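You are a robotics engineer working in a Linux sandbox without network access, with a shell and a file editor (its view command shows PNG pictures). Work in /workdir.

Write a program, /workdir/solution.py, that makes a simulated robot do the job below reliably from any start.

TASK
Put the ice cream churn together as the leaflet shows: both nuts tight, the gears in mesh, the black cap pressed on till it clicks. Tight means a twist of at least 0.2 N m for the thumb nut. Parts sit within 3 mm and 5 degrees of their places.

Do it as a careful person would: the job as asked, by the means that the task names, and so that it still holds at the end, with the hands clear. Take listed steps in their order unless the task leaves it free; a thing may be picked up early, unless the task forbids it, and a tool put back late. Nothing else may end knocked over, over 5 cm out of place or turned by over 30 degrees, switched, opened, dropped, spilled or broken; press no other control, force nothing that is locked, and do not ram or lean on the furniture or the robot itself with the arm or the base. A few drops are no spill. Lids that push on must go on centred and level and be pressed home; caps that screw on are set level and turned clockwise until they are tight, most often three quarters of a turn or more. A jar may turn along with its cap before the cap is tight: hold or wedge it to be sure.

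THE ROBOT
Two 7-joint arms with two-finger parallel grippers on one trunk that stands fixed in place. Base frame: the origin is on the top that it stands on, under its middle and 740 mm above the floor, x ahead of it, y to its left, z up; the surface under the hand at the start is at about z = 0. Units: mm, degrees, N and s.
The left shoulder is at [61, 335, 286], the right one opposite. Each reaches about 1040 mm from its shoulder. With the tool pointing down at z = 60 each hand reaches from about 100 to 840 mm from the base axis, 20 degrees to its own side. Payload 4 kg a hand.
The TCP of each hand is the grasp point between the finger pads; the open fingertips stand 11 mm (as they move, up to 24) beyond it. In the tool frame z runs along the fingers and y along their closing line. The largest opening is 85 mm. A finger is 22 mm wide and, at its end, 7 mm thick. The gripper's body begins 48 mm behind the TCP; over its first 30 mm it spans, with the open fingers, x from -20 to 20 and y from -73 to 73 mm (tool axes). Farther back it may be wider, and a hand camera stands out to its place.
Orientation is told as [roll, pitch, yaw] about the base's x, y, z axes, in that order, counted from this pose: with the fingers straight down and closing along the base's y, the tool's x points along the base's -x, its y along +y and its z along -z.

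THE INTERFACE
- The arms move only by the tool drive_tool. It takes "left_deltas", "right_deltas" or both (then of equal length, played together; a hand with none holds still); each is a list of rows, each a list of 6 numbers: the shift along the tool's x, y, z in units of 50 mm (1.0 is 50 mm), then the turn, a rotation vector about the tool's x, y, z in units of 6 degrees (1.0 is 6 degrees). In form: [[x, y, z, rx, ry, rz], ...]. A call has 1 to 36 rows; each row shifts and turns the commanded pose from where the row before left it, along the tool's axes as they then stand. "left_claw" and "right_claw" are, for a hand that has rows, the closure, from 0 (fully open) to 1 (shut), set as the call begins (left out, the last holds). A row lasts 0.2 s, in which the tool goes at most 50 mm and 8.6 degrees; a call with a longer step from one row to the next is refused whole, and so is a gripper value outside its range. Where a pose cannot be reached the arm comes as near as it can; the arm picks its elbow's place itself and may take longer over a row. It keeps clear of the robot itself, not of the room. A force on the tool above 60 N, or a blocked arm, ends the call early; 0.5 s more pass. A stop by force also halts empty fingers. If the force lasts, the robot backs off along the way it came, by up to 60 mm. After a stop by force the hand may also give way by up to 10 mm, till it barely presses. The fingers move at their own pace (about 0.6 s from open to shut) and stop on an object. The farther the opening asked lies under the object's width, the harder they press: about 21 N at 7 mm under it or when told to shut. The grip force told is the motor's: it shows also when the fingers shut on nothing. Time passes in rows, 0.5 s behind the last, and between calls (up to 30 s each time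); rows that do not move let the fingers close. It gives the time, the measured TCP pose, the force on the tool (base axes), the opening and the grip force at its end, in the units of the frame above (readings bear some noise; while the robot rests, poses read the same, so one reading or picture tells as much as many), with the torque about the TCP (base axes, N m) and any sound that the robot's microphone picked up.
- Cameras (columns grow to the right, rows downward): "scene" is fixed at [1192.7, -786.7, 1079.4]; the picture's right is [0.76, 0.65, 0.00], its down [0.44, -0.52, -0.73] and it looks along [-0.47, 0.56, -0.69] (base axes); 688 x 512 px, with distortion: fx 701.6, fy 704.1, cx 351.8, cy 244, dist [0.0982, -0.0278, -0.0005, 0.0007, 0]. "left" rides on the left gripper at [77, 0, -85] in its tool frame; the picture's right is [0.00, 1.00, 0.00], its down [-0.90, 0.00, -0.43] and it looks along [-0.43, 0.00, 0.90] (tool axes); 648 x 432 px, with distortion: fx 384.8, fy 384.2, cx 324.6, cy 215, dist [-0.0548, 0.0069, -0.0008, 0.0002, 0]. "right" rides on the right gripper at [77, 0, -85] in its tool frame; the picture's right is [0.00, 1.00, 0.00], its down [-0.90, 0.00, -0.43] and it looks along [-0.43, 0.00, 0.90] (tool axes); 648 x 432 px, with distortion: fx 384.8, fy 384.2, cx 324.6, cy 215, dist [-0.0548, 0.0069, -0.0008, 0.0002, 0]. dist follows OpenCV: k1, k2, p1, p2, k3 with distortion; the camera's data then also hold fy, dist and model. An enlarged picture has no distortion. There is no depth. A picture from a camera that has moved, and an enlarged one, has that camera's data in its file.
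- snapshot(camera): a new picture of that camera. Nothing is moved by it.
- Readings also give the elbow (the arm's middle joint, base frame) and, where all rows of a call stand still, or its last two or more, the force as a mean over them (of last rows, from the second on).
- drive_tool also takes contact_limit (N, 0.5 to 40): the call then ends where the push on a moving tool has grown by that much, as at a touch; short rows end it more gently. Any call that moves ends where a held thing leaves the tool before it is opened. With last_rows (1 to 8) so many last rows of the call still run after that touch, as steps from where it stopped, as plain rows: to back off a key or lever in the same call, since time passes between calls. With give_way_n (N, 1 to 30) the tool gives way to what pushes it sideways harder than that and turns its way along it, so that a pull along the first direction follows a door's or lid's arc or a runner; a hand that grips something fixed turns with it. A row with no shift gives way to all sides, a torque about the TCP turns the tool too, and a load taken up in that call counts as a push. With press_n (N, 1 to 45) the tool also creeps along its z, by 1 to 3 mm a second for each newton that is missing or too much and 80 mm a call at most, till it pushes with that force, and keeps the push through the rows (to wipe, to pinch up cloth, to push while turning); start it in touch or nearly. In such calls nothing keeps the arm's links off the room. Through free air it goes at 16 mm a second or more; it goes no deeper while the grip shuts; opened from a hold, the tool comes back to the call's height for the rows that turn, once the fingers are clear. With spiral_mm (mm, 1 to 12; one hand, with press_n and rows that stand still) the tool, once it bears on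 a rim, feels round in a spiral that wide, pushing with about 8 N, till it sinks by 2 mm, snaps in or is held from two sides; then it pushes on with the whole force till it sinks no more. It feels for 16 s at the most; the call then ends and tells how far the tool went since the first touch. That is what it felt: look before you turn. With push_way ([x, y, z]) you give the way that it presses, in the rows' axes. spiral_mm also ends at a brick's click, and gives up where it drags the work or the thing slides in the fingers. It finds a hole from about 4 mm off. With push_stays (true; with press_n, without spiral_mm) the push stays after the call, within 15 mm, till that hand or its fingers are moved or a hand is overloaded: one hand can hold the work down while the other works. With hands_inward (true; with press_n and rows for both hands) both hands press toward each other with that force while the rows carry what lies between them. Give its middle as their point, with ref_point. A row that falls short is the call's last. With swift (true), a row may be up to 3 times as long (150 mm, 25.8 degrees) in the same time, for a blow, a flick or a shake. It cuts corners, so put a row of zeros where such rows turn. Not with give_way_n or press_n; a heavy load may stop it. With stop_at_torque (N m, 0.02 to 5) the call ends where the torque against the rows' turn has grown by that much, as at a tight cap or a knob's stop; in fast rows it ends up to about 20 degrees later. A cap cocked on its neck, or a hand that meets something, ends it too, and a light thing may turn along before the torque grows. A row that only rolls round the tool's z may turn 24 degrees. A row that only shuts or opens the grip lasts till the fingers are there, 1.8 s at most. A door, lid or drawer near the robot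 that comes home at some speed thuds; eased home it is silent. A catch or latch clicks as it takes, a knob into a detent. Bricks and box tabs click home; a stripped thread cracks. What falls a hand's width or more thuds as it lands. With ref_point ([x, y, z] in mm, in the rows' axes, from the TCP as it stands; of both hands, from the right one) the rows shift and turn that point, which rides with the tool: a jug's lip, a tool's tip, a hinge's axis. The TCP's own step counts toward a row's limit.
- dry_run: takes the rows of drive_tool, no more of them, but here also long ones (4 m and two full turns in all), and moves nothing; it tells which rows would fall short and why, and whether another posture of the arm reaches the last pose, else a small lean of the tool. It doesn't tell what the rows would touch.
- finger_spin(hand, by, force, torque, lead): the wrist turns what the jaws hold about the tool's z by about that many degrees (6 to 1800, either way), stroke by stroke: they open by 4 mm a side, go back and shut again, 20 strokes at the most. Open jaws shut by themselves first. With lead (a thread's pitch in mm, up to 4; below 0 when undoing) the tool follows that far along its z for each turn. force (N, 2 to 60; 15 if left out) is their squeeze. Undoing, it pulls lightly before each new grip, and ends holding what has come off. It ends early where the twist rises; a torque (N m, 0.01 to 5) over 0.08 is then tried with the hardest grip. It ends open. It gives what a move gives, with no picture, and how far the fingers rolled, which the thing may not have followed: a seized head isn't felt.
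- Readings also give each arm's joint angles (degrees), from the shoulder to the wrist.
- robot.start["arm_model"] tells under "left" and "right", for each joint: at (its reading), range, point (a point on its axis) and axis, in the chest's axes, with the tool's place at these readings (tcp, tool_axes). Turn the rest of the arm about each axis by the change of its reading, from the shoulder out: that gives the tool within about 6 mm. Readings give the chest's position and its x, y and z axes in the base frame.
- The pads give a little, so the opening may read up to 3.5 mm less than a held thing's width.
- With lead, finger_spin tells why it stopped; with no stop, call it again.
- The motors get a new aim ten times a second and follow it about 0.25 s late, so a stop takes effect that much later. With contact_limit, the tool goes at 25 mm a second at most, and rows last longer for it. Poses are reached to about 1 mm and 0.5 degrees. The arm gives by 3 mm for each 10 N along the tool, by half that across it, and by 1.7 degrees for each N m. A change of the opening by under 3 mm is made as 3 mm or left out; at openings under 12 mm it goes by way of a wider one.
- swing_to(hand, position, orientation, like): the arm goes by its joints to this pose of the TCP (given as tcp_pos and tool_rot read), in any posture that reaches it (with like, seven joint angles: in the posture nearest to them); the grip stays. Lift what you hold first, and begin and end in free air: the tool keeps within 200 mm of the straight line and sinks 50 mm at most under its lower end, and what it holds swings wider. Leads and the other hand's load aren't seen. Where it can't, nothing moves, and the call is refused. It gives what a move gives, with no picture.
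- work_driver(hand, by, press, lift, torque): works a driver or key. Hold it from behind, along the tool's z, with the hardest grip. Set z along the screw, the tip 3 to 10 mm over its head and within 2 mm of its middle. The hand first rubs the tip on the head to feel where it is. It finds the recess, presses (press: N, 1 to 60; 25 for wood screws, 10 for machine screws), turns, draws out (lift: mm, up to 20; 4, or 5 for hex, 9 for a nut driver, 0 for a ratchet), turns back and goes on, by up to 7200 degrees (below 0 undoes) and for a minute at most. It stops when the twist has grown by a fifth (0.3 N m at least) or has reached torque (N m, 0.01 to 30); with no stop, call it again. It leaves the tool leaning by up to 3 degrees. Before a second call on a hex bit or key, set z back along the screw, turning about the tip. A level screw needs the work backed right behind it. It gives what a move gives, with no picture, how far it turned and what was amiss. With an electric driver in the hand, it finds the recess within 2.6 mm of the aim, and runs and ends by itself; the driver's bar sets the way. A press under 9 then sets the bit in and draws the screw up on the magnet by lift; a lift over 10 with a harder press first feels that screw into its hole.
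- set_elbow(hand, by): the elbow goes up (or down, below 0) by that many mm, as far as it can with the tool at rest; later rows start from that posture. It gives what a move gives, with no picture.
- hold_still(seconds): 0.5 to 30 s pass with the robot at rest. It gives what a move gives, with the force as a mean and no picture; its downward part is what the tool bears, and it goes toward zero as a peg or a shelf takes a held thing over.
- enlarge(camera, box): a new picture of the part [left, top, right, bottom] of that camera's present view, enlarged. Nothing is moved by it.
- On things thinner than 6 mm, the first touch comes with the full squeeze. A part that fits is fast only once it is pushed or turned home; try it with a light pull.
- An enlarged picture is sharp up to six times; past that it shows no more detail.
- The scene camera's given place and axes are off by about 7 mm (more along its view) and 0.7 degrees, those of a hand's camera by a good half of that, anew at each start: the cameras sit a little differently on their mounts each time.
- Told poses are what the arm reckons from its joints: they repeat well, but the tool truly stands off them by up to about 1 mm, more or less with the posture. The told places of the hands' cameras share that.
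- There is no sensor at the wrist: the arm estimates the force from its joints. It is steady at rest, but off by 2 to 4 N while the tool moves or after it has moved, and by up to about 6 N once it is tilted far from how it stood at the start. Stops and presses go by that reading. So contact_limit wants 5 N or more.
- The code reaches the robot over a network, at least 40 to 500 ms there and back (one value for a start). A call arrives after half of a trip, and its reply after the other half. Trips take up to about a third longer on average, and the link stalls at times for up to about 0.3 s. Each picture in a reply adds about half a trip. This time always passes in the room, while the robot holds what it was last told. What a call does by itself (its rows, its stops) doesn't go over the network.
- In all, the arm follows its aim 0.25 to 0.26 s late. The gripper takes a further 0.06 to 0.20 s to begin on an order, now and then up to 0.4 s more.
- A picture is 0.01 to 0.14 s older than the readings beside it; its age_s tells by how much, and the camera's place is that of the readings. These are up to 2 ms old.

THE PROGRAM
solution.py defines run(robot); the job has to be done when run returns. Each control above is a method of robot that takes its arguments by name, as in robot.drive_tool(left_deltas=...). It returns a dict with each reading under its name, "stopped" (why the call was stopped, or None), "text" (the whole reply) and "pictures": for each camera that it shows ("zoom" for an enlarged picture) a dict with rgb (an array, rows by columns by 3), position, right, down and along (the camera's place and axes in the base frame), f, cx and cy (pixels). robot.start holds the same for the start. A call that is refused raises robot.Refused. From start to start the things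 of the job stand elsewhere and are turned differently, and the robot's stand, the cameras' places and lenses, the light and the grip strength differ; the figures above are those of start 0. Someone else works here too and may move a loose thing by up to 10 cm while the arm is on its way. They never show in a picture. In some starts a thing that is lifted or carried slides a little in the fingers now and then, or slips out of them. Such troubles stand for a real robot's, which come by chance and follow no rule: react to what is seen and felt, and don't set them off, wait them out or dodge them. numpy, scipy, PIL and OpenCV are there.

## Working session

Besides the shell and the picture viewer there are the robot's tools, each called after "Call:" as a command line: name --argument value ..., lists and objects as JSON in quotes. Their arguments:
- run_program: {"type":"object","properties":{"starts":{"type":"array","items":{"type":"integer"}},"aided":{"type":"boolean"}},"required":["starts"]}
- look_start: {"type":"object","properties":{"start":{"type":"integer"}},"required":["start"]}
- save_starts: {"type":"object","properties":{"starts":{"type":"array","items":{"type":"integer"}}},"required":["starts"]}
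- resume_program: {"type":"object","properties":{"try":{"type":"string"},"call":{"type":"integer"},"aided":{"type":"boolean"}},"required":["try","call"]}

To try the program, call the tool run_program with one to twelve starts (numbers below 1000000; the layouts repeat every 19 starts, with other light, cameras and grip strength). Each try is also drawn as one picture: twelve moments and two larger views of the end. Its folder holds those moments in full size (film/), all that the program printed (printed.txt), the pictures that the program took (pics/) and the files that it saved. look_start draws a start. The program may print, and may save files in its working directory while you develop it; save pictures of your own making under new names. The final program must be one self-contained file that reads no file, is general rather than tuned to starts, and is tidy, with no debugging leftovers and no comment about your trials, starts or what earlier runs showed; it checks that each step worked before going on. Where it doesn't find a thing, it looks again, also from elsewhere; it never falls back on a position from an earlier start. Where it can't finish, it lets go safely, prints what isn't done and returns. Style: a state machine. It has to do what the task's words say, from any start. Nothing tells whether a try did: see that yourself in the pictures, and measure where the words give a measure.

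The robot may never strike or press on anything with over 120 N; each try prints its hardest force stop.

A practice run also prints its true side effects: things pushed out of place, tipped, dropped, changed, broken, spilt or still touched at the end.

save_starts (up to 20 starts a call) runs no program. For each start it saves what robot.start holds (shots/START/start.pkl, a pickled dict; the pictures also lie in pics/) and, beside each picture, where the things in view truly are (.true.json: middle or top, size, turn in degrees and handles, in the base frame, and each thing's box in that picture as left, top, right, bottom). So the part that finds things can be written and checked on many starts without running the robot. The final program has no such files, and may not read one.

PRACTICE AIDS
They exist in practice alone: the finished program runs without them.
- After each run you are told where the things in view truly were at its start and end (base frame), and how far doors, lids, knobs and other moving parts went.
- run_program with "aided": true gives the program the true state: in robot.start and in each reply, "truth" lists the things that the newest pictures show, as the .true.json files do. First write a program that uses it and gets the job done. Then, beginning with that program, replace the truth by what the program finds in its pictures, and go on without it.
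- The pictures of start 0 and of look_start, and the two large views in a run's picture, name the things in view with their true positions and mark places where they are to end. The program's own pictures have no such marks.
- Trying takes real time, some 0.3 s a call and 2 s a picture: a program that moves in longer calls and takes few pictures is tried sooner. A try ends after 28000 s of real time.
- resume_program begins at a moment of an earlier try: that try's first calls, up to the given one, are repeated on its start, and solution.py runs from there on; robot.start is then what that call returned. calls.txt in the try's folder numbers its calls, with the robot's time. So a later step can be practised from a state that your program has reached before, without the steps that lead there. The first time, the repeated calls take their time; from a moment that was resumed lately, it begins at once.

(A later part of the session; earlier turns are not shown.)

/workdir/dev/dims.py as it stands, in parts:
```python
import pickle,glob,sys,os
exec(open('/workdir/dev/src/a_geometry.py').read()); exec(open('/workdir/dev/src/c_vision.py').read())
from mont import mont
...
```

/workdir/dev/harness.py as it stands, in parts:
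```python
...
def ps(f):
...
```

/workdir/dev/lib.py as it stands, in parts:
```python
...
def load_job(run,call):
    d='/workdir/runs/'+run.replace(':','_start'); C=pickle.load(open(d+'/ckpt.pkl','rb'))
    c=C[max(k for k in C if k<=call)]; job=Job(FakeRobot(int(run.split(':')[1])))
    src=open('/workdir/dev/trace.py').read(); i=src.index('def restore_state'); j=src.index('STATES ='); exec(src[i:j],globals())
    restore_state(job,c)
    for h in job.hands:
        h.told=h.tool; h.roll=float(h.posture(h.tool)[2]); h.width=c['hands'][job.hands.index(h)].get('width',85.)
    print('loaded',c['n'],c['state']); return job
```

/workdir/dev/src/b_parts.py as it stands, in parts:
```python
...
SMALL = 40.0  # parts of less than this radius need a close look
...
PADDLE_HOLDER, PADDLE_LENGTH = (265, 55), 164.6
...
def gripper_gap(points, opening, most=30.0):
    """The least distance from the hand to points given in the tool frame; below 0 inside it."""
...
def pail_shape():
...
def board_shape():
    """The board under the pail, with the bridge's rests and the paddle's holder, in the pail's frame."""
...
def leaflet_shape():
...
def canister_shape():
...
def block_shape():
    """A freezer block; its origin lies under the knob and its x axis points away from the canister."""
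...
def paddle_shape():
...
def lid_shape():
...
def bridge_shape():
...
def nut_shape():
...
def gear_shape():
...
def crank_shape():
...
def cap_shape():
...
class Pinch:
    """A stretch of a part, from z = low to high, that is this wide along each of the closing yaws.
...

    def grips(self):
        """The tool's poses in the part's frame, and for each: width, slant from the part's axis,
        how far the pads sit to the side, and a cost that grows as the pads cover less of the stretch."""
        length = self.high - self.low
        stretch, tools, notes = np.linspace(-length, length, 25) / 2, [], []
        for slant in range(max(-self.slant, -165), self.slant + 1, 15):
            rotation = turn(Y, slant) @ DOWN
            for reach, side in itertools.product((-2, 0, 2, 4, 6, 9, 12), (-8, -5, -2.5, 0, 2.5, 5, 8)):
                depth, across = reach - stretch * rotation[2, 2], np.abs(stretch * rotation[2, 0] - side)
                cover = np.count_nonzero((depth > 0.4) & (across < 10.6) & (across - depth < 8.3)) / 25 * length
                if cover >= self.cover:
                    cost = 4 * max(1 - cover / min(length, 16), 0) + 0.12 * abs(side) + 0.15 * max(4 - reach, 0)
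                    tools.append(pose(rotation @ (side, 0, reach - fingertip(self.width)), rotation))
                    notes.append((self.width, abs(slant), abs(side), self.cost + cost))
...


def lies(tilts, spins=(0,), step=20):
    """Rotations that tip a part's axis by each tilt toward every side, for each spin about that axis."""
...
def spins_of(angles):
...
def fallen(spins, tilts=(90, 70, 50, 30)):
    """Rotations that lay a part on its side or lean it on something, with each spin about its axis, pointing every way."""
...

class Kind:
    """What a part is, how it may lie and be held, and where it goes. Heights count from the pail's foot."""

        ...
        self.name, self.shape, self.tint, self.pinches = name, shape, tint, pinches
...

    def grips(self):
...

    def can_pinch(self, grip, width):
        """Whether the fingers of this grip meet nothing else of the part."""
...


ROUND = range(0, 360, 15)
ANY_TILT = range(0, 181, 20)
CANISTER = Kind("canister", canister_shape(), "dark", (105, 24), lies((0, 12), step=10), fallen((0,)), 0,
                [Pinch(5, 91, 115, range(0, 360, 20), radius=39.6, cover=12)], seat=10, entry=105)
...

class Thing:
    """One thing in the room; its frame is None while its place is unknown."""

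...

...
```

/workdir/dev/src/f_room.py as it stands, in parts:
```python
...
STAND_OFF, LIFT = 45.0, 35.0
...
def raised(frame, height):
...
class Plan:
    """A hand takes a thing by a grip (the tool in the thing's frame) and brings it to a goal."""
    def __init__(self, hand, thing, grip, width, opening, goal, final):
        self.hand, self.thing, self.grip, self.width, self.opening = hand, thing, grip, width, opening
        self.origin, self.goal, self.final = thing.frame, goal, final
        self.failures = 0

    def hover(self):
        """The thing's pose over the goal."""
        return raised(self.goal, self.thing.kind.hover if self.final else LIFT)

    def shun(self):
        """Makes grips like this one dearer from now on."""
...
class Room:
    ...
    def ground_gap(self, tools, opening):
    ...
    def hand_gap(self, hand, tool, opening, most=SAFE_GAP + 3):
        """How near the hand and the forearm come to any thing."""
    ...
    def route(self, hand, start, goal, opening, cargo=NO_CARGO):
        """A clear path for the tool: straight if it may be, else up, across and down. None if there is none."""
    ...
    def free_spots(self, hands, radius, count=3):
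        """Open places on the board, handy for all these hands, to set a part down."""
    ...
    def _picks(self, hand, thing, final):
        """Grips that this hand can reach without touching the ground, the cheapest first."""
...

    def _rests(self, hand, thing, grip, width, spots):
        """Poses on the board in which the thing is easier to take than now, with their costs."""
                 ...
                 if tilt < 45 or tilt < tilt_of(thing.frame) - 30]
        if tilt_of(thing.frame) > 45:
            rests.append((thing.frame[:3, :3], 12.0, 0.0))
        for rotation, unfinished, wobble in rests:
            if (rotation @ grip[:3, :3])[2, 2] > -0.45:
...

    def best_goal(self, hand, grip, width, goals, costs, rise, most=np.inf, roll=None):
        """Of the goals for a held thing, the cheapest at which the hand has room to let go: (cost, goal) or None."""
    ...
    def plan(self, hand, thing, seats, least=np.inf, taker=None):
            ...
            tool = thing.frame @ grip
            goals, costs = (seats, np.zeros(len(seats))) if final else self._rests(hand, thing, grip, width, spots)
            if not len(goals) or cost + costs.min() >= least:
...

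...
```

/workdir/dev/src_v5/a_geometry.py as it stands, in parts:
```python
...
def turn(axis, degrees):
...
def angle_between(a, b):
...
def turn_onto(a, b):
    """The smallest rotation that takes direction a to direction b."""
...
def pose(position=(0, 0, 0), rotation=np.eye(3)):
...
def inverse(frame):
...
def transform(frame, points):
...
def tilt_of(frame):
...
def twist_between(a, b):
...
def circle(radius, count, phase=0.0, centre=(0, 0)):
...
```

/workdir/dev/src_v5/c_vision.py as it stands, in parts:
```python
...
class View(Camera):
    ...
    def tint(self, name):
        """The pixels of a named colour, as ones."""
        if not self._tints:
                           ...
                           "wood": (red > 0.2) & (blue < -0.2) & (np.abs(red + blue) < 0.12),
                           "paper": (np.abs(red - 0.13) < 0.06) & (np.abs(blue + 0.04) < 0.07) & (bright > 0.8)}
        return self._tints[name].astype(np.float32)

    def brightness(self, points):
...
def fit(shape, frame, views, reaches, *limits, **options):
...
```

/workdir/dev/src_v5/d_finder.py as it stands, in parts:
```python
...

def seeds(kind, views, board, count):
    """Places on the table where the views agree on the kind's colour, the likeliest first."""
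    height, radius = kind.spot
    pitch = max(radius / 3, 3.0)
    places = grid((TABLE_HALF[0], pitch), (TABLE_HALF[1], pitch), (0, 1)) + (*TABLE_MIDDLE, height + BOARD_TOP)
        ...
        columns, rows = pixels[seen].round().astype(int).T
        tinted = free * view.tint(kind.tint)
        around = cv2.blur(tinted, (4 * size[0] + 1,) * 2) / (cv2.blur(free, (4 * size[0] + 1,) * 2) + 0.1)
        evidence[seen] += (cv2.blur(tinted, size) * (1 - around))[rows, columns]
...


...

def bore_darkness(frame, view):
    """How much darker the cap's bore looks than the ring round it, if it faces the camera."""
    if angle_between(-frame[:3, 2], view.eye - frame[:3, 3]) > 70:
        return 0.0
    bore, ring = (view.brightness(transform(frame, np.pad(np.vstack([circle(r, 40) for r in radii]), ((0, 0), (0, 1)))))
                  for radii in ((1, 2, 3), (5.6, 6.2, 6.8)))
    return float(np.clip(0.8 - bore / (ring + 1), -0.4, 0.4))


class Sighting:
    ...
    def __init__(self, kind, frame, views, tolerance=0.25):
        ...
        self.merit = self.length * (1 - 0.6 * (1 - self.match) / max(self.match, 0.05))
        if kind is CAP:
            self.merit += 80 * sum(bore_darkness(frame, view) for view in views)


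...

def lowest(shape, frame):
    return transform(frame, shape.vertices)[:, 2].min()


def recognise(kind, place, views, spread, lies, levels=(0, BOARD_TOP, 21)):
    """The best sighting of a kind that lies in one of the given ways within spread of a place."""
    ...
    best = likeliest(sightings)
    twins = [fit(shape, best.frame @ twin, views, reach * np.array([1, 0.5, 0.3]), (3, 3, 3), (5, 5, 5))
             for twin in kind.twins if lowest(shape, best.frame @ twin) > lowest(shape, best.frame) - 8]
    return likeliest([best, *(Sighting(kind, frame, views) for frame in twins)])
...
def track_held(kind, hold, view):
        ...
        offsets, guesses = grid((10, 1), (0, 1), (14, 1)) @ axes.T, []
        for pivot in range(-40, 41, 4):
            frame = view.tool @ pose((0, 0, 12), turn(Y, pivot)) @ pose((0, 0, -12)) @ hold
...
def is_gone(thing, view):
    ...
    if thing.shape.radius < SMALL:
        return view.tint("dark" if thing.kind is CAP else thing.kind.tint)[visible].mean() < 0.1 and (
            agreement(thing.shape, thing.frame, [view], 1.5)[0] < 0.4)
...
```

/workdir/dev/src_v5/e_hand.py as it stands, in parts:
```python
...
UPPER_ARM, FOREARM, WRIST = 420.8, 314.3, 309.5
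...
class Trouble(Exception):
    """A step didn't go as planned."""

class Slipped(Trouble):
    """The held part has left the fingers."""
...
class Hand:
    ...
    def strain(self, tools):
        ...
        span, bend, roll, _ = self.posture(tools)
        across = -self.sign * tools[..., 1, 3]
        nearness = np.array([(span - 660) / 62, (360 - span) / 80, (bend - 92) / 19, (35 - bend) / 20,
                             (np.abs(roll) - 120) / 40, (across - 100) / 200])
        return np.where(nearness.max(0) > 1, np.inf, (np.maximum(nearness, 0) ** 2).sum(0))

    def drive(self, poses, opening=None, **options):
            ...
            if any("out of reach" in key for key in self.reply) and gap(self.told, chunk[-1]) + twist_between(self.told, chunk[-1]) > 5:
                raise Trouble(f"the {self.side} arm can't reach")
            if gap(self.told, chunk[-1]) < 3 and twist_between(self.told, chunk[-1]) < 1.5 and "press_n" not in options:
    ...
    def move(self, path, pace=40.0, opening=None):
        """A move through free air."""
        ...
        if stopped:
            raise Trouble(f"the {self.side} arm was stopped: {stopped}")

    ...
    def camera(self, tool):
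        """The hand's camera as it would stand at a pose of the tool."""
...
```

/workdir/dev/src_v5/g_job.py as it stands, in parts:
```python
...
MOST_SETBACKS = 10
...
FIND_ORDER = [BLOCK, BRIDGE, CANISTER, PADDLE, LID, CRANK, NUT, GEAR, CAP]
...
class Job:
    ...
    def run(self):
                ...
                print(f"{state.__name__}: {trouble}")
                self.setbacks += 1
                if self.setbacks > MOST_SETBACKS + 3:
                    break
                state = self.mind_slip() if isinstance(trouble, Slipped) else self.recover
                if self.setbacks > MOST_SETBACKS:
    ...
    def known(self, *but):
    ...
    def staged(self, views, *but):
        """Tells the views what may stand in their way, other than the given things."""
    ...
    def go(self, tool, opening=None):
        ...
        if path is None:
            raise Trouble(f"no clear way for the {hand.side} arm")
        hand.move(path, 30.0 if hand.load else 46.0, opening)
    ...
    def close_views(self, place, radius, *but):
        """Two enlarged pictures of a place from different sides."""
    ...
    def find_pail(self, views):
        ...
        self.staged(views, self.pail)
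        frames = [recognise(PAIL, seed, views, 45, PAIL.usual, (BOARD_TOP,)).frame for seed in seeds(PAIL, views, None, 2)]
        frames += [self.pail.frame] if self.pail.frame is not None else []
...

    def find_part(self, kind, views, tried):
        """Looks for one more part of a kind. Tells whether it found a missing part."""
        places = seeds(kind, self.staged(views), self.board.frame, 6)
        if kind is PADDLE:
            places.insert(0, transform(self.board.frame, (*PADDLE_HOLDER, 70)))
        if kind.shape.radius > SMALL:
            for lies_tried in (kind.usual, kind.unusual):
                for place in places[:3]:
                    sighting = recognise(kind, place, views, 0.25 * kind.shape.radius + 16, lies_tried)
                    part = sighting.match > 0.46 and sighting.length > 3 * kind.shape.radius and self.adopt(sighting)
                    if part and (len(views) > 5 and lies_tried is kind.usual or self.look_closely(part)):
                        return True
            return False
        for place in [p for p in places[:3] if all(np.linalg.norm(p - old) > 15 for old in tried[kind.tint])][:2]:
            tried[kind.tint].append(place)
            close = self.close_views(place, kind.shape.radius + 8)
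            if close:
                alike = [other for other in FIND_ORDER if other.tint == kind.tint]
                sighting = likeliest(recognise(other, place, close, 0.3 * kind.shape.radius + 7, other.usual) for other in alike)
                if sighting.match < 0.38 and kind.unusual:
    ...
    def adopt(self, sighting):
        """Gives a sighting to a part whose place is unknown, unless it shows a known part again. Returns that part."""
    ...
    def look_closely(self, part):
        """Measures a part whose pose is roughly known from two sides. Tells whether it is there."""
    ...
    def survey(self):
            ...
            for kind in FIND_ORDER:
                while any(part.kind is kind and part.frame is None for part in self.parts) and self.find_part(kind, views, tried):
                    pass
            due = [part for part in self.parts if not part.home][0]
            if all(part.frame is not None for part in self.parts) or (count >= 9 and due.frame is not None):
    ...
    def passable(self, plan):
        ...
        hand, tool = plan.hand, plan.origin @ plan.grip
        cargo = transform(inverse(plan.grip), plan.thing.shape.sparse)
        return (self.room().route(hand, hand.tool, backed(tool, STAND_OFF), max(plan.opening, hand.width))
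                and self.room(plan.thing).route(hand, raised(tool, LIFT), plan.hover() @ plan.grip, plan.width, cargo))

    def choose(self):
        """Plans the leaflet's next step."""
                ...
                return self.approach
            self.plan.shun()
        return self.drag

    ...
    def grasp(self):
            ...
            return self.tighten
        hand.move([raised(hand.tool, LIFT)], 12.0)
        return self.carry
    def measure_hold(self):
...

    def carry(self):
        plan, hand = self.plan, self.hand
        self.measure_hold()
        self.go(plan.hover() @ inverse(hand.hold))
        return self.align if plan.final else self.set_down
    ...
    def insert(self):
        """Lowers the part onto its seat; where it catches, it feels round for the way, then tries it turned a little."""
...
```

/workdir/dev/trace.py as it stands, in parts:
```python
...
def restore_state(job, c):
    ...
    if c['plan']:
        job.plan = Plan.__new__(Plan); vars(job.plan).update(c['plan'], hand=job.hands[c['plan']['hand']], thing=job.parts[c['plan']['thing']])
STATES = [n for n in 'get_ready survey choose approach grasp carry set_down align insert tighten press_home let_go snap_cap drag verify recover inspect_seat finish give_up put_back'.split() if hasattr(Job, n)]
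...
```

```bash
cd /workdir/dev; python3 - <<'EOF'
def edit(p, pairs):
    s=open(p).read()
    for a,b in pairs:
        assert s.count(a)==1,(p,a,s.count(a))
        s=s.replace(a,b)
    open(p,'w').write(s)
s=open('src/b_parts.py').read()
i=s.index('class Kind:'); j=s.index('    def grips(self):\n        tools, notes = zip')
s=s[:i]+'''def end_for_end(length):
    return pose((0, 0, length), turn(X, 180))


# The patch by which a part is first made out in a picture.
Spot = collections.namedtuple("Spot", "tint height radius")


class Kind:
    """What a part is, how it may lie and be held, and where it goes. Heights count from the pail's foot."""

    def __init__(self, name, shape, spot=None, usual=(), unusual=(), pinches=(), seat=0, entry=0, slant=30, rests=(0,),
                 push=8.0, wiggle=0.0, slack=2.0, play=lies((0,)), plain=0.42, twins=(), body=0, fallen_spot=None, mouth=None):
        self.name, self.shape, self.pinches = name, shape, pinches
        self.spot, self.fallen_spot = spot, fallen_spot or spot
        self.usual, self.unusual = usual, unusual  # the ways in which it may lie
        self.seat, self.entry = seat, entry  # its foot when home, and when it first meets what takes it
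        self.slant = slant  # how far the tool may lean from its axis while it is put in
        self.rests = rests  # tilts at which it may be set down to be taken anew
        self.push, self.wiggle = push, wiggle  # the force that seats it, and a turn to try where it catches
        self.slack = slack  # how far over its seat it may rest before it is pressed or screwed home
        self.hover = entry - seat + 15  # how far over its seat it is carried
        self.play = play  # turns about its foot that it may have taken on its seat
        self.plain = plain  # the share of its edges that a picture must bear out there
        self.twins = twins  # poses, in its own frame, in which it looks nearly the same
        self.body = body  # of a tall part, the length that looks alike from both ends
        self.mouth = mouth  # a dark opening: its frame, with z pointing inward, and its inner and outer radius

    def has_toppled(self, frame):
        return self.body > 0 and tilt_of(frame) > 40

    def twins_of(self, frame):
        return [frame @ twin for twin in [*self.twins, *[end_for_end(self.body)] * self.has_toppled(frame)]]

'''+s[j:]
i=s.index('CANISTER = Kind('); j=s.index('class Thing:')
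s=s[:i]+'''CANISTER = Kind("canister", canister_shape(), Spot("dark", 105, 24), lies((0, 12), step=10), fallen((0,)),
                [Pinch(5, 91, 115, range(0, 360, 20), radius=39.6, cover=12)], seat=10, entry=105,
                body=115, fallen_spot=Spot("grey", 42, 45), mouth=(end_for_end(115), 38.8, 42))
BLOCK = Kind("freezer block", block_shape(), Spot("blue", 55, 22), lies((0,), ROUND), fallen((0, 90, 180, 270)),
             [Pinch(17.6, 84, 103, (90, 270), (-4, 0), cover=12, slant=30), Pinch(17.6, 84, 103, ROUND, cost=3.0, cover=12)],
             seat=10, entry=125, slant=45, wiggle=1.5, body=83, fallen_spot=Spot("blue", 22, 36))
PADDLE = Kind("paddle", paddle_shape(), Spot("cream", 65, 20), lies((0,), range(0, 180, 15)), fallen((0,)),
              [Pinch(5.6, 145, 165, (0, 180)), Pinch(5.6, 145, 165, (90, 270), cost=2.5),
               Pinch(8, 122, 144, range(0, 360, 30), cost=3.0)], seat=15, entry=125, slant=60, rests=(),
              play=lies((0, 1.5, 3), step=2), plain=0.3, body=120, fallen_spot=Spot("edges", 8, 35))
LID = Kind("lid", lid_shape(), Spot("white", 10, 35), lies((0, 12), step=10), lies((150, 180)),
           [Pinch(26, 11, 27, ROUND)], seat=118, entry=180, push=15.0, slack=4.0)
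BRIDGE = Kind("bridge", bridge_shape(), Spot("red", 15, 28), lies((0,), range(0, 360, 6)), fallen((90, 180, 270), (90,)),
              [Pinch(70, 0, 10, (90, 270), (0, 21)), *(Pinch(28, 0, 10, (90, 270), (x, 0), cost=1.5) for x in (-30, 30))],
              seat=150, entry=180, play=lies((0,), (0, -4, 4)))
NUT = Kind("thumb nut", nut_shape(), Spot("brass", 9, 11), lies(ANY_TILT), (),
           [Pinch(25.1, 5, 15, range(15, 360, 30))], seat=160, entry=168, slant=0, rests=(0, 90, 100), slack=7.0,
           play=lies((0,), (0, 10, 20)), twins=spins_of((10, 20)))
GEAR = Kind("small gear", gear_shape(), Spot("brass", 9, 11), lies(ANY_TILT, (0, 15)), (),
            [Pinch(16, 9, 21, ROUND), Pinch(27.3, 0, 9, range(15, 360, 30), cost=1.0)],
            seat=160, entry=180, slant=15, rests=(0, 15, 30, 115), wiggle=6.0, twins=spins_of((30, 60)))
CRANK = Kind("crank gear", crank_shape(), Spot("grey", 6, 26), lies((0, 16), range(0, 360, 20)),
             lies((140,), range(0, 360, 30)),
             [Pinch(63.8, 0, 9, range(6, 360, 12)), Pinch(12, 17, 37, ROUND, (20, 0), cost=1.5)],
             seat=160, entry=180, slant=15, wiggle=2.0, twins=spins_of(range(12, 360, 12)))
CAP = Kind("black cap", cap_shape(), Spot("black", 8, 7), lies((0, 20, 45, 70, 90, 110, 135, 160, 180)), (),
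           [Pinch(15, 0, 14, ROUND)], seat=170, entry=180, slant=0, rests=(0, 90), push=25.0, slack=8.5,
           twins=[end_for_end(14), end_for_end(17)], mouth=(np.eye(4), 4.2, 7.5))
LEAFLET_ORDER = [CANISTER, BLOCK, BLOCK, BLOCK, BLOCK, PADDLE, LID, BRIDGE, NUT, NUT, GEAR, CRANK, CAP]
PAIL = Kind("pail", pail_shape(), Spot("green", 65, 70), lies((0,), range(0, 180, 8)), twins=spins_of((-8, -4, 4, 8)))
BOARD = Kind("board", board_shape())
LEAFLET = Kind("leaflet", leaflet_shape())


'''+s[j:]
open('src/b_parts.py','w').write(s)

edit('src/c_vision.py',[('''                           "paper": (np.abs(red - 0.13) < 0.06) & (np.abs(blue + 0.04) < 0.07) & (bright > 0.8)}''',
'''                           "paper": (np.abs(red - 0.13) < 0.06) & (np.abs(blue + 0.04) < 0.07) & (bright > 0.8),
                           "edges": np.linalg.norm(np.hypot(*self.slopes), axis=2) > 12}'''),
('"""The pixels of a named colour, as ones."""','"""The pixels of a named colour or look, as ones."""')])
edit('src/d_finder.py',[('''def seeds(kind, views, board, count):
    """Places on the table where the views agree on the kind's colour, the likeliest first."""
    height, radius = kind.spot
''','''def seeds(spot, views, board, count):
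    """Places on the table where the views agree on such a spot, the likeliest first."""
    tint, height, radius = spot
'''),('view.tint(kind.tint)\n        around','view.tint(tint)\n        around'),
('''def bore_darkness(frame, view):
    """How much darker the cap's bore looks than the ring round it, if it faces the camera."""
''','''def darkness(frame, inner, outer, view):
    """How much darker an opening looks than the rim round it, if it faces the camera."""
'''),
('''    bore, ring = (view.brightness(transform(frame, np.pad(np.vstack([circle(r, 40) for r in radii]), ((0, 0), (0, 1)))))
                  for radii in ((1, 2, 3), (5.6, 6.2, 6.8)))
    return float(np.clip(0.8 - bore / (ring + 1), -0.4, 0.4))''',
'''    bore, rim = (view.brightness(transform(frame, np.pad(np.vstack([circle(r, 40) for r in radii]), ((0, 0), (0, 1)))))
                 for radii in (np.linspace(0, inner, 5)[1:4], np.linspace(inner, outer, 6)[2:5]))
    return float(np.clip(0.8 - bore / (rim + 1), -0.4, 0.4))'''),
('''        if kind is CAP:
            self.merit += 80 * sum(bore_darkness(frame, view) for view in views)''',
'''        if kind.mouth:
            place, inner, outer = kind.mouth
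            self.merit += 10.7 * outer * sum(darkness(frame @ place, inner, outer, view) for view in views)'''),
('''def lowest(shape, frame):
    return transform(frame, shape.vertices)[:, 2].min()


''',''),
('''    twins = [fit(shape, best.frame @ twin, views, reach * np.array([1, 0.5, 0.3]), (3, 3, 3), (5, 5, 5))
             for twin in kind.twins if lowest(shape, best.frame @ twin) > lowest(shape, best.frame) - 8]''',
'''    twins = [fit(shape, twin, views, reach * np.array([1, 0.5, 0.3]), (3, 3, 3), (5, 5, 5)) for twin in kind.twins_of(best.frame)]'''),
('for pivot in range(-40, 41, 4):','for pivot in range(-92, 93, 4) if kind.body else range(-40, 41, 4):'),
('else thing.kind.tint)','else thing.kind.spot.tint)'),
])
edit('src/e_hand.py',[('''class Slipped(Trouble):''','''class Blocked(Trouble):
    """An arm can't get where it is to go."""


class Slipped(Trouble):'''),
('raise Trouble(f"the {self.side} arm can\'t reach")','raise Blocked(f"the {self.side} arm can\'t reach")'),
('raise Trouble(f"the {self.side} arm was stopped','raise Blocked(f"the {self.side} arm was stopped'),
('''        across = -self.sign * tools[..., 1, 3]
        nearness = np.array([(span - 660) / 62, (360 - span) / 80, (bend - 92) / 19, (35 - bend) / 20,
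                             (np.abs(roll) - 120) / 40, (across - 100) / 200])''',
'''        across = -self.sign * tools[..., 1, 3]
        to_other_arm = np.linalg.norm(tools[..., :2, 3] - WRIST * tools[..., :2, 2] - self.shoulder[:2] * (1, -1), axis=-1)
        nearness = np.array([(span - 660) / 62, (360 - span) / 80, (bend - 92) / 19, (35 - bend) / 20,
                             (np.abs(roll) - 120) / 40, (across - 100) / 200, (280 - to_other_arm) / 90])''')])
edit('src/f_room.py',[('''        self.origin, self.goal, self.final = thing.frame, goal, final
        self.failures = 0
''','''        self.origin, self.goal, self.final = thing.frame, goal, final
        self.hold = inverse(grip)  # the hold for which the goal was chosen
        self.failures = 0

    def lift(self):
        """How far the thing is lifted at first; a toppled one needs room to swing down between the pads."""
        return LIFT + 1.4 * self.thing.shape.radius * self.thing.kind.has_toppled(self.origin)
'''),
('def _rests(self','def rests(self'),('self._rests(','self.rests('),
('''        if tilt_of(thing.frame) > 45:
            rests.append((thing.frame[:3, :3], 12.0, 0.0))
''','''        lie, axis = thing.frame[:3, :3], thing.frame[:3, 2]
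        if tilt_of(thing.frame) > 40:
            rests.append((turn_onto(axis, axis * (1, 1, 0)) @ lie if thing.kind.body else lie, 12.0, 0.0))
''')])
edit('src/g_job.py',[('''                self.setbacks += 1
                if self.setbacks > MOST_SETBACKS + 3:''','''                self.setbacks += 1
                if isinstance(trouble, Blocked) and self.plan:
                    self.plan.shun()
                if self.setbacks > MOST_SETBACKS + 3:'''),
('raise Trouble(f"no clear way for the {hand.side} arm")','raise Blocked(f"no clear way for the {hand.side} arm")'),
('''            plan.shun()
            raise Trouble(f"no clear way to the''','''            raise Blocked(f"no clear way to the'''),
('seeds(PAIL, views, None, 2)','seeds(PAIL.spot, views, None, 2)'),
('''    def find_part(self, kind, views, tried):
        """Looks for one more part of a kind. Tells whether it found a missing part."""
        places = seeds(kind, self.staged(views), self.board.frame, 6)
        if kind is PADDLE:
            places.insert(0, transform(self.board.frame, (*PADDLE_HOLDER, 70)))
        if kind.shape.radius > SMALL:
            for lies_tried in (kind.usual, kind.unusual):
                for place in places[:3]:
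                    sighting = recognise(kind, place, views, 0.25 * kind.shape.radius + 16, lies_tried)
                    part = sighting.match > 0.46 and sighting.length > 3 * kind.shape.radius and self.adopt(sighting)
                    if part and (len(views) > 5 and lies_tried is kind.usual or self.look_closely(part)):
                        return True
            return False
        for place in [p for p in places[:3] if all(np.linalg.norm(p - old) > 15 for old in tried[kind.tint])][:2]:
            tried[kind.tint].append(place)
            close = self.close_views(place, kind.shape.radius + 8)
            if close:
                alike = [other for other in FIND_ORDER if other.tint == kind.tint]
''','''    def find_large(self, kind, views):
        """Looks for one more large part, standing or fallen. Tells whether it found a missing one."""
        for spot, ways, spread in ((kind.spot, kind.usual, 0.25), (kind.fallen_spot, kind.unusual, 0.35)):
            places = seeds(spot, self.staged(views), self.board.frame, 3)
            if ways is PADDLE.usual:
                places.insert(0, transform(self.board.frame, (*PADDLE_HOLDER, 70)))
            for place in places[:3]:
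                sighting = recognise(kind, place, self.staged(views), spread * kind.shape.radius + 16, ways)
                part = sighting.match > 0.46 and sighting.length > 3 * kind.shape.radius and self.adopt(sighting)
                if part and (len(views) > 5 and ways is kind.usual or self.look_closely(part)):
                    return True
        return False

    def find_small(self, kind, views, tried):
        """Looks closely at spots of a small part's colour that aren't tried yet. Tells whether it found a missing part."""
        places = seeds(kind.spot, self.staged(views), self.board.frame, 3)
        for place in [new for new in places if all(np.linalg.norm(new - old) > 15 for old in tried)][:2]:
            tried.append(place)
            close = self.close_views(place, kind.shape.radius + 8)
            if close:
                alike = [other for other in FIND_ORDER if other.spot == kind.spot]
'''),
('''                while any(part.kind is kind and part.frame is None for part in self.parts) and self.find_part(kind, views, tried):
                    pass
''','''                found = True
                while found and any(part.kind is kind and part.frame is None for part in self.parts):
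                    large = kind.shape.radius > SMALL
                    found = self.find_large(kind, views) if large else self.find_small(kind, views, tried[kind.spot])
'''),
('''        cargo = transform(inverse(plan.grip), plan.thing.shape.sparse)''','''        cargo = transform(plan.hold, plan.thing.shape.sparse)'''),
('route(hand, raised(tool, LIFT), plan.hover()','route(hand, raised(tool, plan.lift()), plan.hover()'),
('hand.move([raised(hand.tool, LIFT)], 12.0)','hand.move([raised(hand.tool, plan.lift())], 12.0)'),
('''    def carry(self):
        plan, hand = self.plan, self.hand
        self.measure_hold()
''','''    def choose_rest(self):
        """Chooses where to set down a part that has swung round between the pads."""
        plan, hand, room, grip = self.plan, self.hand, self.room(), inverse(self.hand.hold)
        spots = room.free_spots([hand], plan.thing.shape.radius)
        found = room.best_goal(hand, grip, plan.width, *room.rests(hand, plan.thing, grip, plan.width, spots), LIFT)
        if found:
            plan.goal, plan.final, plan.hold = found[1], False, hand.hold

    def carry(self):
        plan, hand = self.plan, self.hand
        self.measure_hold()
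        if plan.thing.kind.has_toppled(plan.origin) and twist_between(hand.hold, plan.hold) > 12:
            self.choose_rest()
'''),
])
edit('trace.py',[("job.plan = Plan.__new__(Plan); vars(job.plan).update(c['plan'],","job.plan = Plan.__new__(Plan); job.plan.hold = inverse(c['plan']['grip']); vars(job.plan).update(c['plan'],")])
EOF
grep -n "period\|\.tint\b" src/*.py | grep -v "view.tint\|def tint\|def wrap\|degrees + period"
cat > t5.py <<'EOF'
import sys; sys.path.insert(0,'/workdir/dev')
from lib import *
job=load_job('013:106',209); part=[q for q in job.parts if q.kind is BLOCK and not q.home][0]; print(ps(part.frame))
for t in job.known(part): print(t.kind.name,ps(t.frame))
for h in job.hands:
    r=job.room(part); P=list(r._picks(h,part,False)); spots=r.free_spots((h,h),part.shape.radius)
    for c,g,w in [p for p in P if BLOCK.can_pinch(p[1],p[2])][:14]:
        T=part.frame@g; G,C=r.rests(h,part,g,w,spots)
        f=r.best_goal(h,g,w,G,C,LIFT) if len(G) else None
        print(h.side,'%.1f'%c,g[:3,3],'slant %.0f'%angle_between(g[:3,2],-Z),'gap',[round(r.hand_gap(h,T,w+s,12),1) for s in (22,14,8)],'ground %.1f'%r.ground_gap(T,w+22),len(G),f and round(f[0],1))
t=time.time(); print(job.choose(),time.time()-t)
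EOF
python3 t5.py
```

```text
src/f_room.py:123:        roll = np.unwrap(np.append(hand.roll if path[0] is hand.tool else roll[0], roll), period=360)[1:]
loaded 209 drag
(485.4 -240.5 24.2 yaw 13.3 tilt 89.7)
pail (500.2 -53.8 10.9 yaw 90.2 tilt 0.0)
board (500.0 -55.0 11.1 yaw 90.2 tilt 0.0)
leaflet (140.2 -257.3 0.1 yaw 66.2 tilt 0.0)
canister (499.8 -54.8 20.5 yaw 15.3 tilt 0.0)
freezer block (544.7 -98.8 23.1 yaw -44.5 tilt 0.1)
freezer block (456.8 -10.0 20.4 yaw 135.0 tilt 0.1)
freezer block (457.2 -98.0 22.9 yaw -132.7 tilt 0.2)
paddle (443.8 209.9 12.6 yaw 90.4 tilt 0.3)
lid (646.4 -401.5 10.5 yaw -0.3 tilt 1.1)
bridge (529.2 100.0 21.4 yaw 0.1 tilt 0.0)
thumb nut (641.1 20.0 11.5 yaw 37.1 tilt 2.4)
thumb nut (479.9 217.9 11.6 yaw -8.8 tilt 0.2)
small gear (664.5 291.7 11.9 yaw -7.8 tilt 1.2)
crank gear (429.2 307.1 11.8 yaw 115.7 tilt 0.1)
black cap (386.3 106.6 11.9 yaw -1.2 tilt 2.3)
left 4.1 [-15.42   0.    98.5 ] slant 90 gap [np.float64(-15.4), np.float64(-15.4), np.float64(-15.4)] ground 4.7 36 13.0
left 4.1 [-18.42   0.    98.5 ] slant 90 gap [np.float64(-14.2), np.float64(-14.2), np.float64(-14.2)] ground 7.7 36 13.0
left 4.1 [-20.42   0.    98.5 ] slant 90 gap [-14.2, -14.2, -14.2] ground 9.7 36 13.0
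left 4.2 [-17.79   4.77  98.5 ] slant 90 gap [-6.7, -6.7, -6.7] ground 1.1 36 12.7
left 4.2 [-19.72   5.28  98.5 ] slant 90 gap [-6.7, -6.7, -6.7] ground 3.0 36 12.7
left 4.2 [-18.43   0.   103.61] slant 75 gap [-14.6, -14.6, -14.6] ground 5.8 36 12.8
left 4.3 [-16.49   0.   103.1 ] slant 75 gap [-15.0, -15.0, -15.0] ground 3.8 36 12.8
left 4.3 [-17.79  -4.77  98.5 ] slant 90 gap [np.float64(-44.0), np.float64(-44.0), np.float64(-44.0)] ground 4.1 36 13.1
left 4.3 [-19.72  -5.28  98.5 ] slant 90 gap [np.float64(-42.0), np.float64(-42.0), np.float64(-42.0)] ground 6.1 36 13.0
left 4.3 [-17.8   -4.77 103.61] slant 75 gap [-15.0, -15.0, -15.0] ground 2.2 36 13.5
left 4.4 [-17.8   -4.77 103.61] slant 75 gap [-15.0, -15.0, -15.0] ground 2.2 36 13.0
left 4.6 [-18.43   0.   103.61] slant 75 gap [-14.6, -14.6, -14.6] ground 5.8 36 13.4
left 4.6 [-22.42   0.    98.5 ] slant 90 gap [-14.5, -14.5, -14.5] ground 11.7 36 13.0
left 4.6 [-16.49   0.   103.1 ] slant 75 gap [-15.0, -15.0, -15.0] ground 3.8 36 13.4
right 4.0 [-18.43   0.   103.61] slant 75 gap [-14.6, -14.6, -14.6] ground 5.8 36 12.3
right 4.0 [-20.42   0.    98.5 ] slant 90 gap [-14.2, -14.2, -14.2] ground 9.7 36 12.3
right 4.0 [-14.21   0.   111.18] slant 30 gap [np.float64(-53.7), np.float64(-53.7), np.float64(-53.7)] ground 5.4 72 0.4
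right 4.0 [-18.42   0.    98.5 ] slant 90 gap [np.float64(-14.2), np.float64(-14.2), np.float64(-14.2)] ground 7.7 36 12.3
right 4.0 [-19.72  -5.28  98.5 ] slant 90 gap [np.float64(-42.0), np.float64(-42.0), np.float64(-42.0)] ground 6.1 36 12.6
right 4.0 [-17.79  -4.77  98.5 ] slant 90 gap [np.float64(-44.0), np.float64(-44.0), np.float64(-44.0)] ground 4.1 36 12.6
right 4.0 [-15.42   0.    98.5 ] slant 90 gap [np.float64(-15.4), np.float64(-15.4), np.float64(-15.4)] ground 4.7 36 12.3
right 4.0 [-16.49   0.   103.1 ] slant 75 gap [-15.0, -15.0, -15.0] ground 3.8 36 12.3
right 4.2 [-17.79  -4.77  98.5 ] slant 90 gap [np.float64(-44.0), np.float64(-44.0), np.float64(-44.0)] ground 4.1 36 12.2
right 4.2 [-19.72  -5.28  98.5 ] slant 90 gap [np.float64(-42.0), np.float64(-42.0), np.float64(-42.0)] ground 6.1 36 12.2
right 4.2 [-20.42   0.    98.5 ] slant 90 gap [-14.2, -14.2, -14.2] ground 9.7 36 12.0
right 4.2 [-18.42   0.    98.5 ] slant 90 gap [np.float64(-14.2), np.float64(-14.2), np.float64(-14.2)] ground 7.7 36 12.0
right 4.2 [-17.8   -4.77 103.61] slant 75 gap [-15.0, -15.0, -15.0] ground 2.2 36 12.5
right 4.2 [-15.42   0.    98.5 ] slant 90 gap [np.float64(-15.4), np.float64(-15.4), np.float64(-15.4)] ground 4.7 36 12.1
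<bound method Job.drag of <lib.Job object at 0x7f9cfc8fc830>> 11.2094144821167
```

```bash
cd /workdir/dev; python3 lv.py 013:106 190 262 | cut -c1-260
```

```text
193 514s TRACK 058 block match 0.59 len 329 (514.7 -361.3 10.5 yaw -62.1 tilt 0.3) d=[-0.34 0.16 -0.37] r=[-0.29 0.4 -0.69]
194 519s {n13 contact_limit: 6.0} [512.0 -358.3 125.1] [-0.2 -0.2 -62.3] [0.5 -1.3 1.0] 39.2 
197 522s HELD 059 block match 0.54 len 297 tool axes d=[-0.38 0.12 0.22] r=[0.03 -0.36 -0.41] hold [-4.38 0.12 114.13]
204 538s HELD 060 block match 0.47 len 258 tool axes d=[0.38 0.16 -0.21] r=[-0.11 0.54 0.17] hold [-4. 0.28 113.92]
204 538s TRACK 061 pail match 0.65 len 2589 (500.2 -53.8 10.9 yaw 90.2 tilt 0.2) d=[-0.03 -0.09 -0.42] r=[0.15 -0. 0.34]
206 550s {n28 contact_limit: 6.0} [459.3 -96.2 134.5] [0.0 -0.1 -134.8] [0.7 0.1 2.0] 18.0 
209 554s TRACK 062 block match 0.47 len 117 (457.0 -98.4 22.1 yaw -132.5 tilt 0.1) d=[0.4 -0.56 1.17] r=[-0.04 0.09 2.24]
212 597s {n15 contact_limit: 6.0} [477.3 -197.8 63.5] [14.0 -14.0 43.2] [0.8 -1.2 0.9] 0.0 TOUCH 
213 604s {n31 press_n: 10.0 } [477.1 -304.3 63.4] [14.1 -14.4 43.3] [1.7 2.9 11.0] 0.0 
213 604s TROUBLE drag no hand could take the block as it lay
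214 606s STATE survey
220 628s TRACK 066 pail match 0.55 len 2343 (500.1 -53.8 11.0 yaw 90.0 tilt 0.1) d=[-0.24 -0.49 -0.04] r=[0.03 -0.04 -0.12]
224 647s STATE approach plan right block REST from (482.1 -352.6 22.9 yaw 7.4 tilt 90.0) lean 11 grip [-17.79 -4.77 98.5] goal (517.6 -347.0 23.9 yaw 7.4 tilt 90.0)
228 659s TRACK 070 block match 0.88 len 437 (482.2 -352.1 22.8 yaw 8.1 tilt 89.9) d=[0.1 0.57 -0.08] r=[0.02 0.23 0.03]
229 664s {n13 contact_limit: 6.0} [474.2 -254.7 41.4] [11.0 -0.1 96.8] [-0.4 0.0 0.8] 39.6 
232 668s HELD 071 block match 0.78 len 350 tool axes d=[0.3 1.12 -0.5] r=[0.17 0.19 0.42] hold [98.8 1.12 17.92]
234 671s HELD 072 block match 0.78 len 350 tool axes d=[0.06 -0.04 0.03] r=[0.02 -0.11 -0.07] hold [98.86 1.07 17.95]
235 675s {n11 contact_limit: 6.0} [509.6 -249.2 41.7] [11.0 -0.1 97.4] [-0.3 -0.9 4.0] 17.6 
241 685s TRUTH [(block [460.0 -95.0 74.0] -134.0 0) (block [461.0 -15.0 74.0] 135.0 0) (block [511.0 -297.0 30.0] 7.0 90) (block [540.0 -95.0 74.0] -45.0 0)]
241 685s STATE approach plan right block REST from (518.0 -347.1 23.0 yaw 12.4 tilt 89.6) lean 11 grip [-17.79 -4.77 98.5] goal (517.8 -347.0 23.9 yaw 12.4 tilt 89.6)
245 700s TRACK 074 block match 0.88 len 430 (518.2 -346.6 23.0 yaw 10.7 tilt 89.7) d=[0.21 0.5 -0.06] r=[-0.13 -0.01 0.08]
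246 704s {n12 contact_limit: 6.0} [509.6 -249.4 41.9] [11.1 -0.2 96.8] [0.2 -0.6 0.8] 39.6 
249 708s HELD 075 block match 0.78 len 351 tool axes d=[0.44 0.93 -0.42] r=[0.35 0.29 0.27] hold [98.94 0.93 18.]
251 710s HELD 076 block match 0.78 len 347 tool axes d=[0.03 -0.04 0.06] r=[-0.01 -0.04 -0.04] hold [98.97 0.88 18.05]
252 714s {n11 contact_limit: 6.0} [509.7 -249.5 42.0] [11.1 -0.2 97.4] [0.6 -0.5 1.2] 17.6 
258 724s TRUTH [(block [460.0 -95.0 74.0] -134.0 0) (block [461.0 -15.0 74.0] 135.0 0) (block [512.0 -297.0 30.0] 7.0 90) (block [540.0 -95.0 74.0] -45.0 0)]
258 724s STATE approach plan right block REST from (518.5 -347.4 23.0 yaw 11.9 tilt 89.7) lean 11 grip [-17.79 -4.77 98.5] goal (517.6 -347.0 23.8 yaw 11.9 tilt 89.7)
262 736s TRACK 078 block match 0.88 len 439 (518.6 -346.7 22.7 yaw 10.9 tilt 89.7) d=[0.14 0.69 -0.31] r=[-0.03 -0.22 0.07]
```

```bash
cd /workdir/dev; sed -i "s/load_job('013:106',209)/load_job('013:106',241)/; s/^for t in job.known(part).*$//; s/if BLOCK.can_pinch(p\[1\],p\[2\])\]\[:14\]/if angle_between(p[1][:3,2],-Z)<63 and BLOCK.can_pinch(p[1],p[2])][:14]/; s/round(r.hand_gap(h,T,w+s,12),1)/round(float(r.hand_gap(h,T,w+s,12)),1)/" t5.py; cat >> t5.py <<'EOF'
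p=job.plan; print(p.hand.side,p.final,p.grip[:3,3],ps(p.goal))
h=job.hands[1]; P=list(r._picks(h,part,False))
for c,g,w in [p for p in P if angle_between(p[1][:3,2],-Z)<63][:40]:
    pts=transform(inverse(g),BLOCK.shape.cloud)
    print('%.1f'%c,g[:3,3],'slant %.0f'%angle_between(g[:3,2],-Z),'closing',g[:3,1],[round(gripper_gap(pts+(0,0,b),w+e,9),1) for e,b in ((3,0),(9,0),(9,15))],round(float(r.hand_gap(h,part.frame@g,w+22,12)),1))
EOF
python3 t5.py
```

```text
loaded 241 approach
(518.0 -347.1 23.0 yaw 12.4 tilt 89.6)
left 5.9 [-17.54  -4.7  106.87] slant 60 gap [-36.0, -36.0, -36.0] ground 0.8 72 3.9
left 6.1 [-17.54  -4.7  106.87] slant 60 gap [-36.0, -36.0, -36.0] ground 0.8 72 2.5
left 6.1 [-18.16   0.   106.87] slant 60 gap [-34.3, -34.3, -34.3] ground 3.9 72 3.8
left 6.3 [-18.16   0.   106.87] slant 60 gap [-34.3, -34.3, -34.3] ground 3.9 72 2.6
left 6.4 [-16.91   0.   109.04] slant 60 gap [-36.8, -36.8, -36.8] ground 2.6 72 3.7
left 6.6 [-16.91   0.   109.04] slant 60 gap [-36.8, -36.8, -36.8] ground 2.6 72 2.5
left 6.6 [-15.18   0.   108.04] slant 60 gap [-36.9, -36.9, -36.9] ground 0.9 72 3.7
left 6.8 [-15.18   0.   108.04] slant 60 gap [-36.9, -36.9, -36.9] ground 0.9 72 2.6
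left 6.9 [-16.34  -4.38 109.04] slant 60 gap [-38.3, -38.3, -38.3] ground -0.4 72 3.9
left 7.1 [-16.34  -4.38 109.04] slant 60 gap [-38.3, -38.3, -38.3] ground -0.4 72 2.5
right 4.0 [-14.21   0.   111.18] slant 30 gap [-46.9, -46.9, -46.9] ground 4.1 72 0.4
right 4.3 [-12.04   0.   112.43] slant 30 gap [-48.9, -48.9, -48.9] ground 2.0 72 0.4
right 5.0 [-18.16   0.   106.87] slant 60 gap [-34.3, -34.3, -34.3] ground 3.9 72 2.7
right 5.1 [-17.54  -4.7  106.87] slant 60 gap [-36.0, -36.0, -36.0] ground 0.8 72 1.6
right 5.3 [-17.54  -4.7  106.87] slant 60 gap [-36.0, -36.0, -36.0] ground 0.8 72 2.8
right 5.3 [-16.91   0.   109.04] slant 60 gap [-36.8, -36.8, -36.8] ground 2.6 72 2.6
right 5.5 [-15.18   0.   108.04] slant 60 gap [-36.9, -36.9, -36.9] ground 0.9 72 2.6
right 5.6 [-18.16   0.   106.87] slant 60 gap [-34.3, -34.3, -34.3] ground 3.9 72 1.6
right 6.0 [-16.91   0.   109.04] slant 60 gap [-36.8, -36.8, -36.8] ground 2.6 72 1.6
right 6.1 [-16.34  -4.38 109.04] slant 60 gap [-38.3, -38.3, -38.3] ground -0.4 72 1.6
right 6.2 [-15.18   0.   108.04] slant 60 gap [-36.9, -36.9, -36.9] ground 0.9 72 1.6
right 6.3 [-16.34  -4.38 109.04] slant 60 gap [-38.3, -38.3, -38.3] ground -0.4 72 2.8
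right 8.0 [-10.21   0.   111.18] slant 30 gap [-50.4, -50.4, -50.4] ground 0.1 72 0.4
<bound method Job.approach of <lib.Job object at 0x7f9a97c98830>> 3.4229376316070557
right False [-17.79  -4.77  98.5 ] (517.8 -347.0 23.9 yaw 7.0 tilt 90.0)
3.5 [-13.21   0.   109.45] slant 30 closing [0. 1. 0.] [0.3, 0.3, 5.4] -48.1
3.6 [-11.71   0.   106.85] slant 30 closing [0. 1. 0.] [-1.2, -1.2, 4.8] -49.7
3.7 [-17.68   0.   103.71] slant 60 closing [-0. -1.  0.] [-0.1, 0.3, 6.5] -32.0
3.8 [-15.37   0.   108.2 ] slant 30 closing [0. 1. 0.] [-0.3, 0.0, 5.4] -48.9
3.8 [-13.87   0.   105.6 ] slant 30 closing [0. 1. 0.] [-2.5, -2.3, 4.8] -50.1
3.8 [-12.37   0.   103.  ] slant 30 closing [0. 1. 0.] [-3.2, -2.4, 4.8] -51.8
3.9 [-18.29  -4.9  101.54] slant 60 closing [-0.26  0.97  0.  ] [-1.9, -1.8, 4.8] -31.6
4.0 [-17.2    0.   100.54] slant 60 closing [-0. -1.  0.] [-2.3, -1.9, 3.5] -29.5
4.0 [-18.93   0.   101.54] slant 60 closing [-0. -1.  0.] [-1.7, -1.9, 4.5] -29.5
4.0 [-17.08  -4.58 103.71] slant 60 closing [-0.26  0.97  0.  ] [-0.6, -0.2, 6.5] -33.9
4.0 [-14.21   0.   111.18] slant 30 closing [0. 1. 0.] [1.7, 2.0, 6.5] -46.9
4.1 [-18.29  -4.9  101.54] slant 60 closing [ 0.26 -0.97  0.  ] [-1.9, -1.8, 4.8] -31.6
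4.1 [-17.54   0.   106.95] slant 30 closing [0. 1. 0.] [-1.5, -0.8, 5.4] -49.6
4.1 [-16.04   0.   104.35] slant 30 closing [0. 1. 0.] [-2.5, -3.0, 5.0] -51.4
4.1 [-14.54   0.   101.75] slant 30 closing [0. 1. 0.] [-3.2, -3.3, 4.9] -52.7
4.1 [-16.43   0.   105.87] slant 60 closing [-0. -1.  0.] [1.2, 1.4, 6.5] -34.4
4.1 [-15.95   0.   102.71] slant 60 closing [-0. -1.  0.] [-1.1, -1.1, 5.7] -31.9
4.2 [-17.08  -4.58 103.71] slant 60 closing [ 0.26 -0.97  0.  ] [-0.6, -0.2, 6.5] -33.9
4.2 [-17.82  -4.77  98.38] slant 60 closing [-0.26  0.97  0.  ] [-2.0, -2.5, 2.2] -29.1
4.2 [-11.04   0.   110.7 ] slant 30 closing [0. 1. 0.] [1.5, 1.6, 5.4] -49.7
4.3 [-18.45   0.    98.38] slant 60 closing [-0. -1.  0.] [-2.6, -2.4, 1.4] -27.0
4.3 [-17.68   0.   103.71] slant 60 closing [0. 1. 0.] [-0.1, 0.3, 6.5] -32.0
4.3 [-16.37   0.   109.93] slant 30 closing [0. 1. 0.] [0.6, 0.8, 6.5] -47.9
4.3 [-12.04   0.   112.43] slant 30 closing [0. 1. 0.] [1.7, 3.2, 6.5] -48.9
4.4 [-17.82  -4.77  98.38] slant 60 closing [ 0.26 -0.97  0.  ] [-2.0, -2.5, 2.2] -29.1
4.5 [-10.21   0.   104.25] slant 30 closing [0. 1. 0.] [-2.6, -2.4, 4.8] -51.2
4.6 [-17.2    0.   100.54] slant 60 closing [0. 1. 0.] [-2.3, -1.9, 3.5] -29.5
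4.6 [-18.93   0.   101.54] slant 60 closing [0. 1. 0.] [-1.7, -1.9, 4.5] -29.5
4.6 [-14.79   0.   104.75] slant 45 closing [-0. -1.  0.] [-2.2, -1.8, 5.1] -49.7
4.6 [-16.61  -4.45 100.54] slant 60 closing [-0.26  0.97  0.  ] [-1.9, -2.2, 3.6] -31.5
4.6 [-18.54   0.   108.68] slant 30 closing [0. 1. 0.] [-0.6, -0.3, 6.5] -48.3
4.7 [-18.75  -5.02 104.71] slant 60 closing [-0.26  0.97  0.  ] [0.6, 0.7, 7.6] -33.8
4.7 [-16.56   0.   102.99] slant 45 closing [-0. -1.  0.] [-2.3, -2.0, 5.1] -49.5
4.7 [-16.43   0.   105.87] slant 60 closing [0. 1. 0.] [1.2, 1.4, 6.5] -34.4
4.7 [-15.95   0.   102.71] slant 60 closing [0. 1. 0.] [-1.1, -1.1, 5.7] -31.9
4.7 [-19.41   0.   104.71] slant 60 closing [-0. -1.  0.] [0.3, 0.6, 7.6] -31.9
4.8 [-19.49  -5.22  99.38] slant 60 closing [-0.26  0.97  0.  ] [-2.0, -2.5, 2.4] -29.2
4.8 [-16.61  -4.45 100.54] slant 60 closing [ 0.26 -0.97  0.  ] [-1.9, -2.2, 3.6] -31.5
4.8 [-15.85   0.    96.88] slant 60 closing [-0. -1.  0.] [-2.9, -3.3, -0.0] -26.6
4.8 [-16.2    0.   106.17] slant 45 closing [-0. -1.  0.] [-0.3, 0.1, 5.9] -49.5
```

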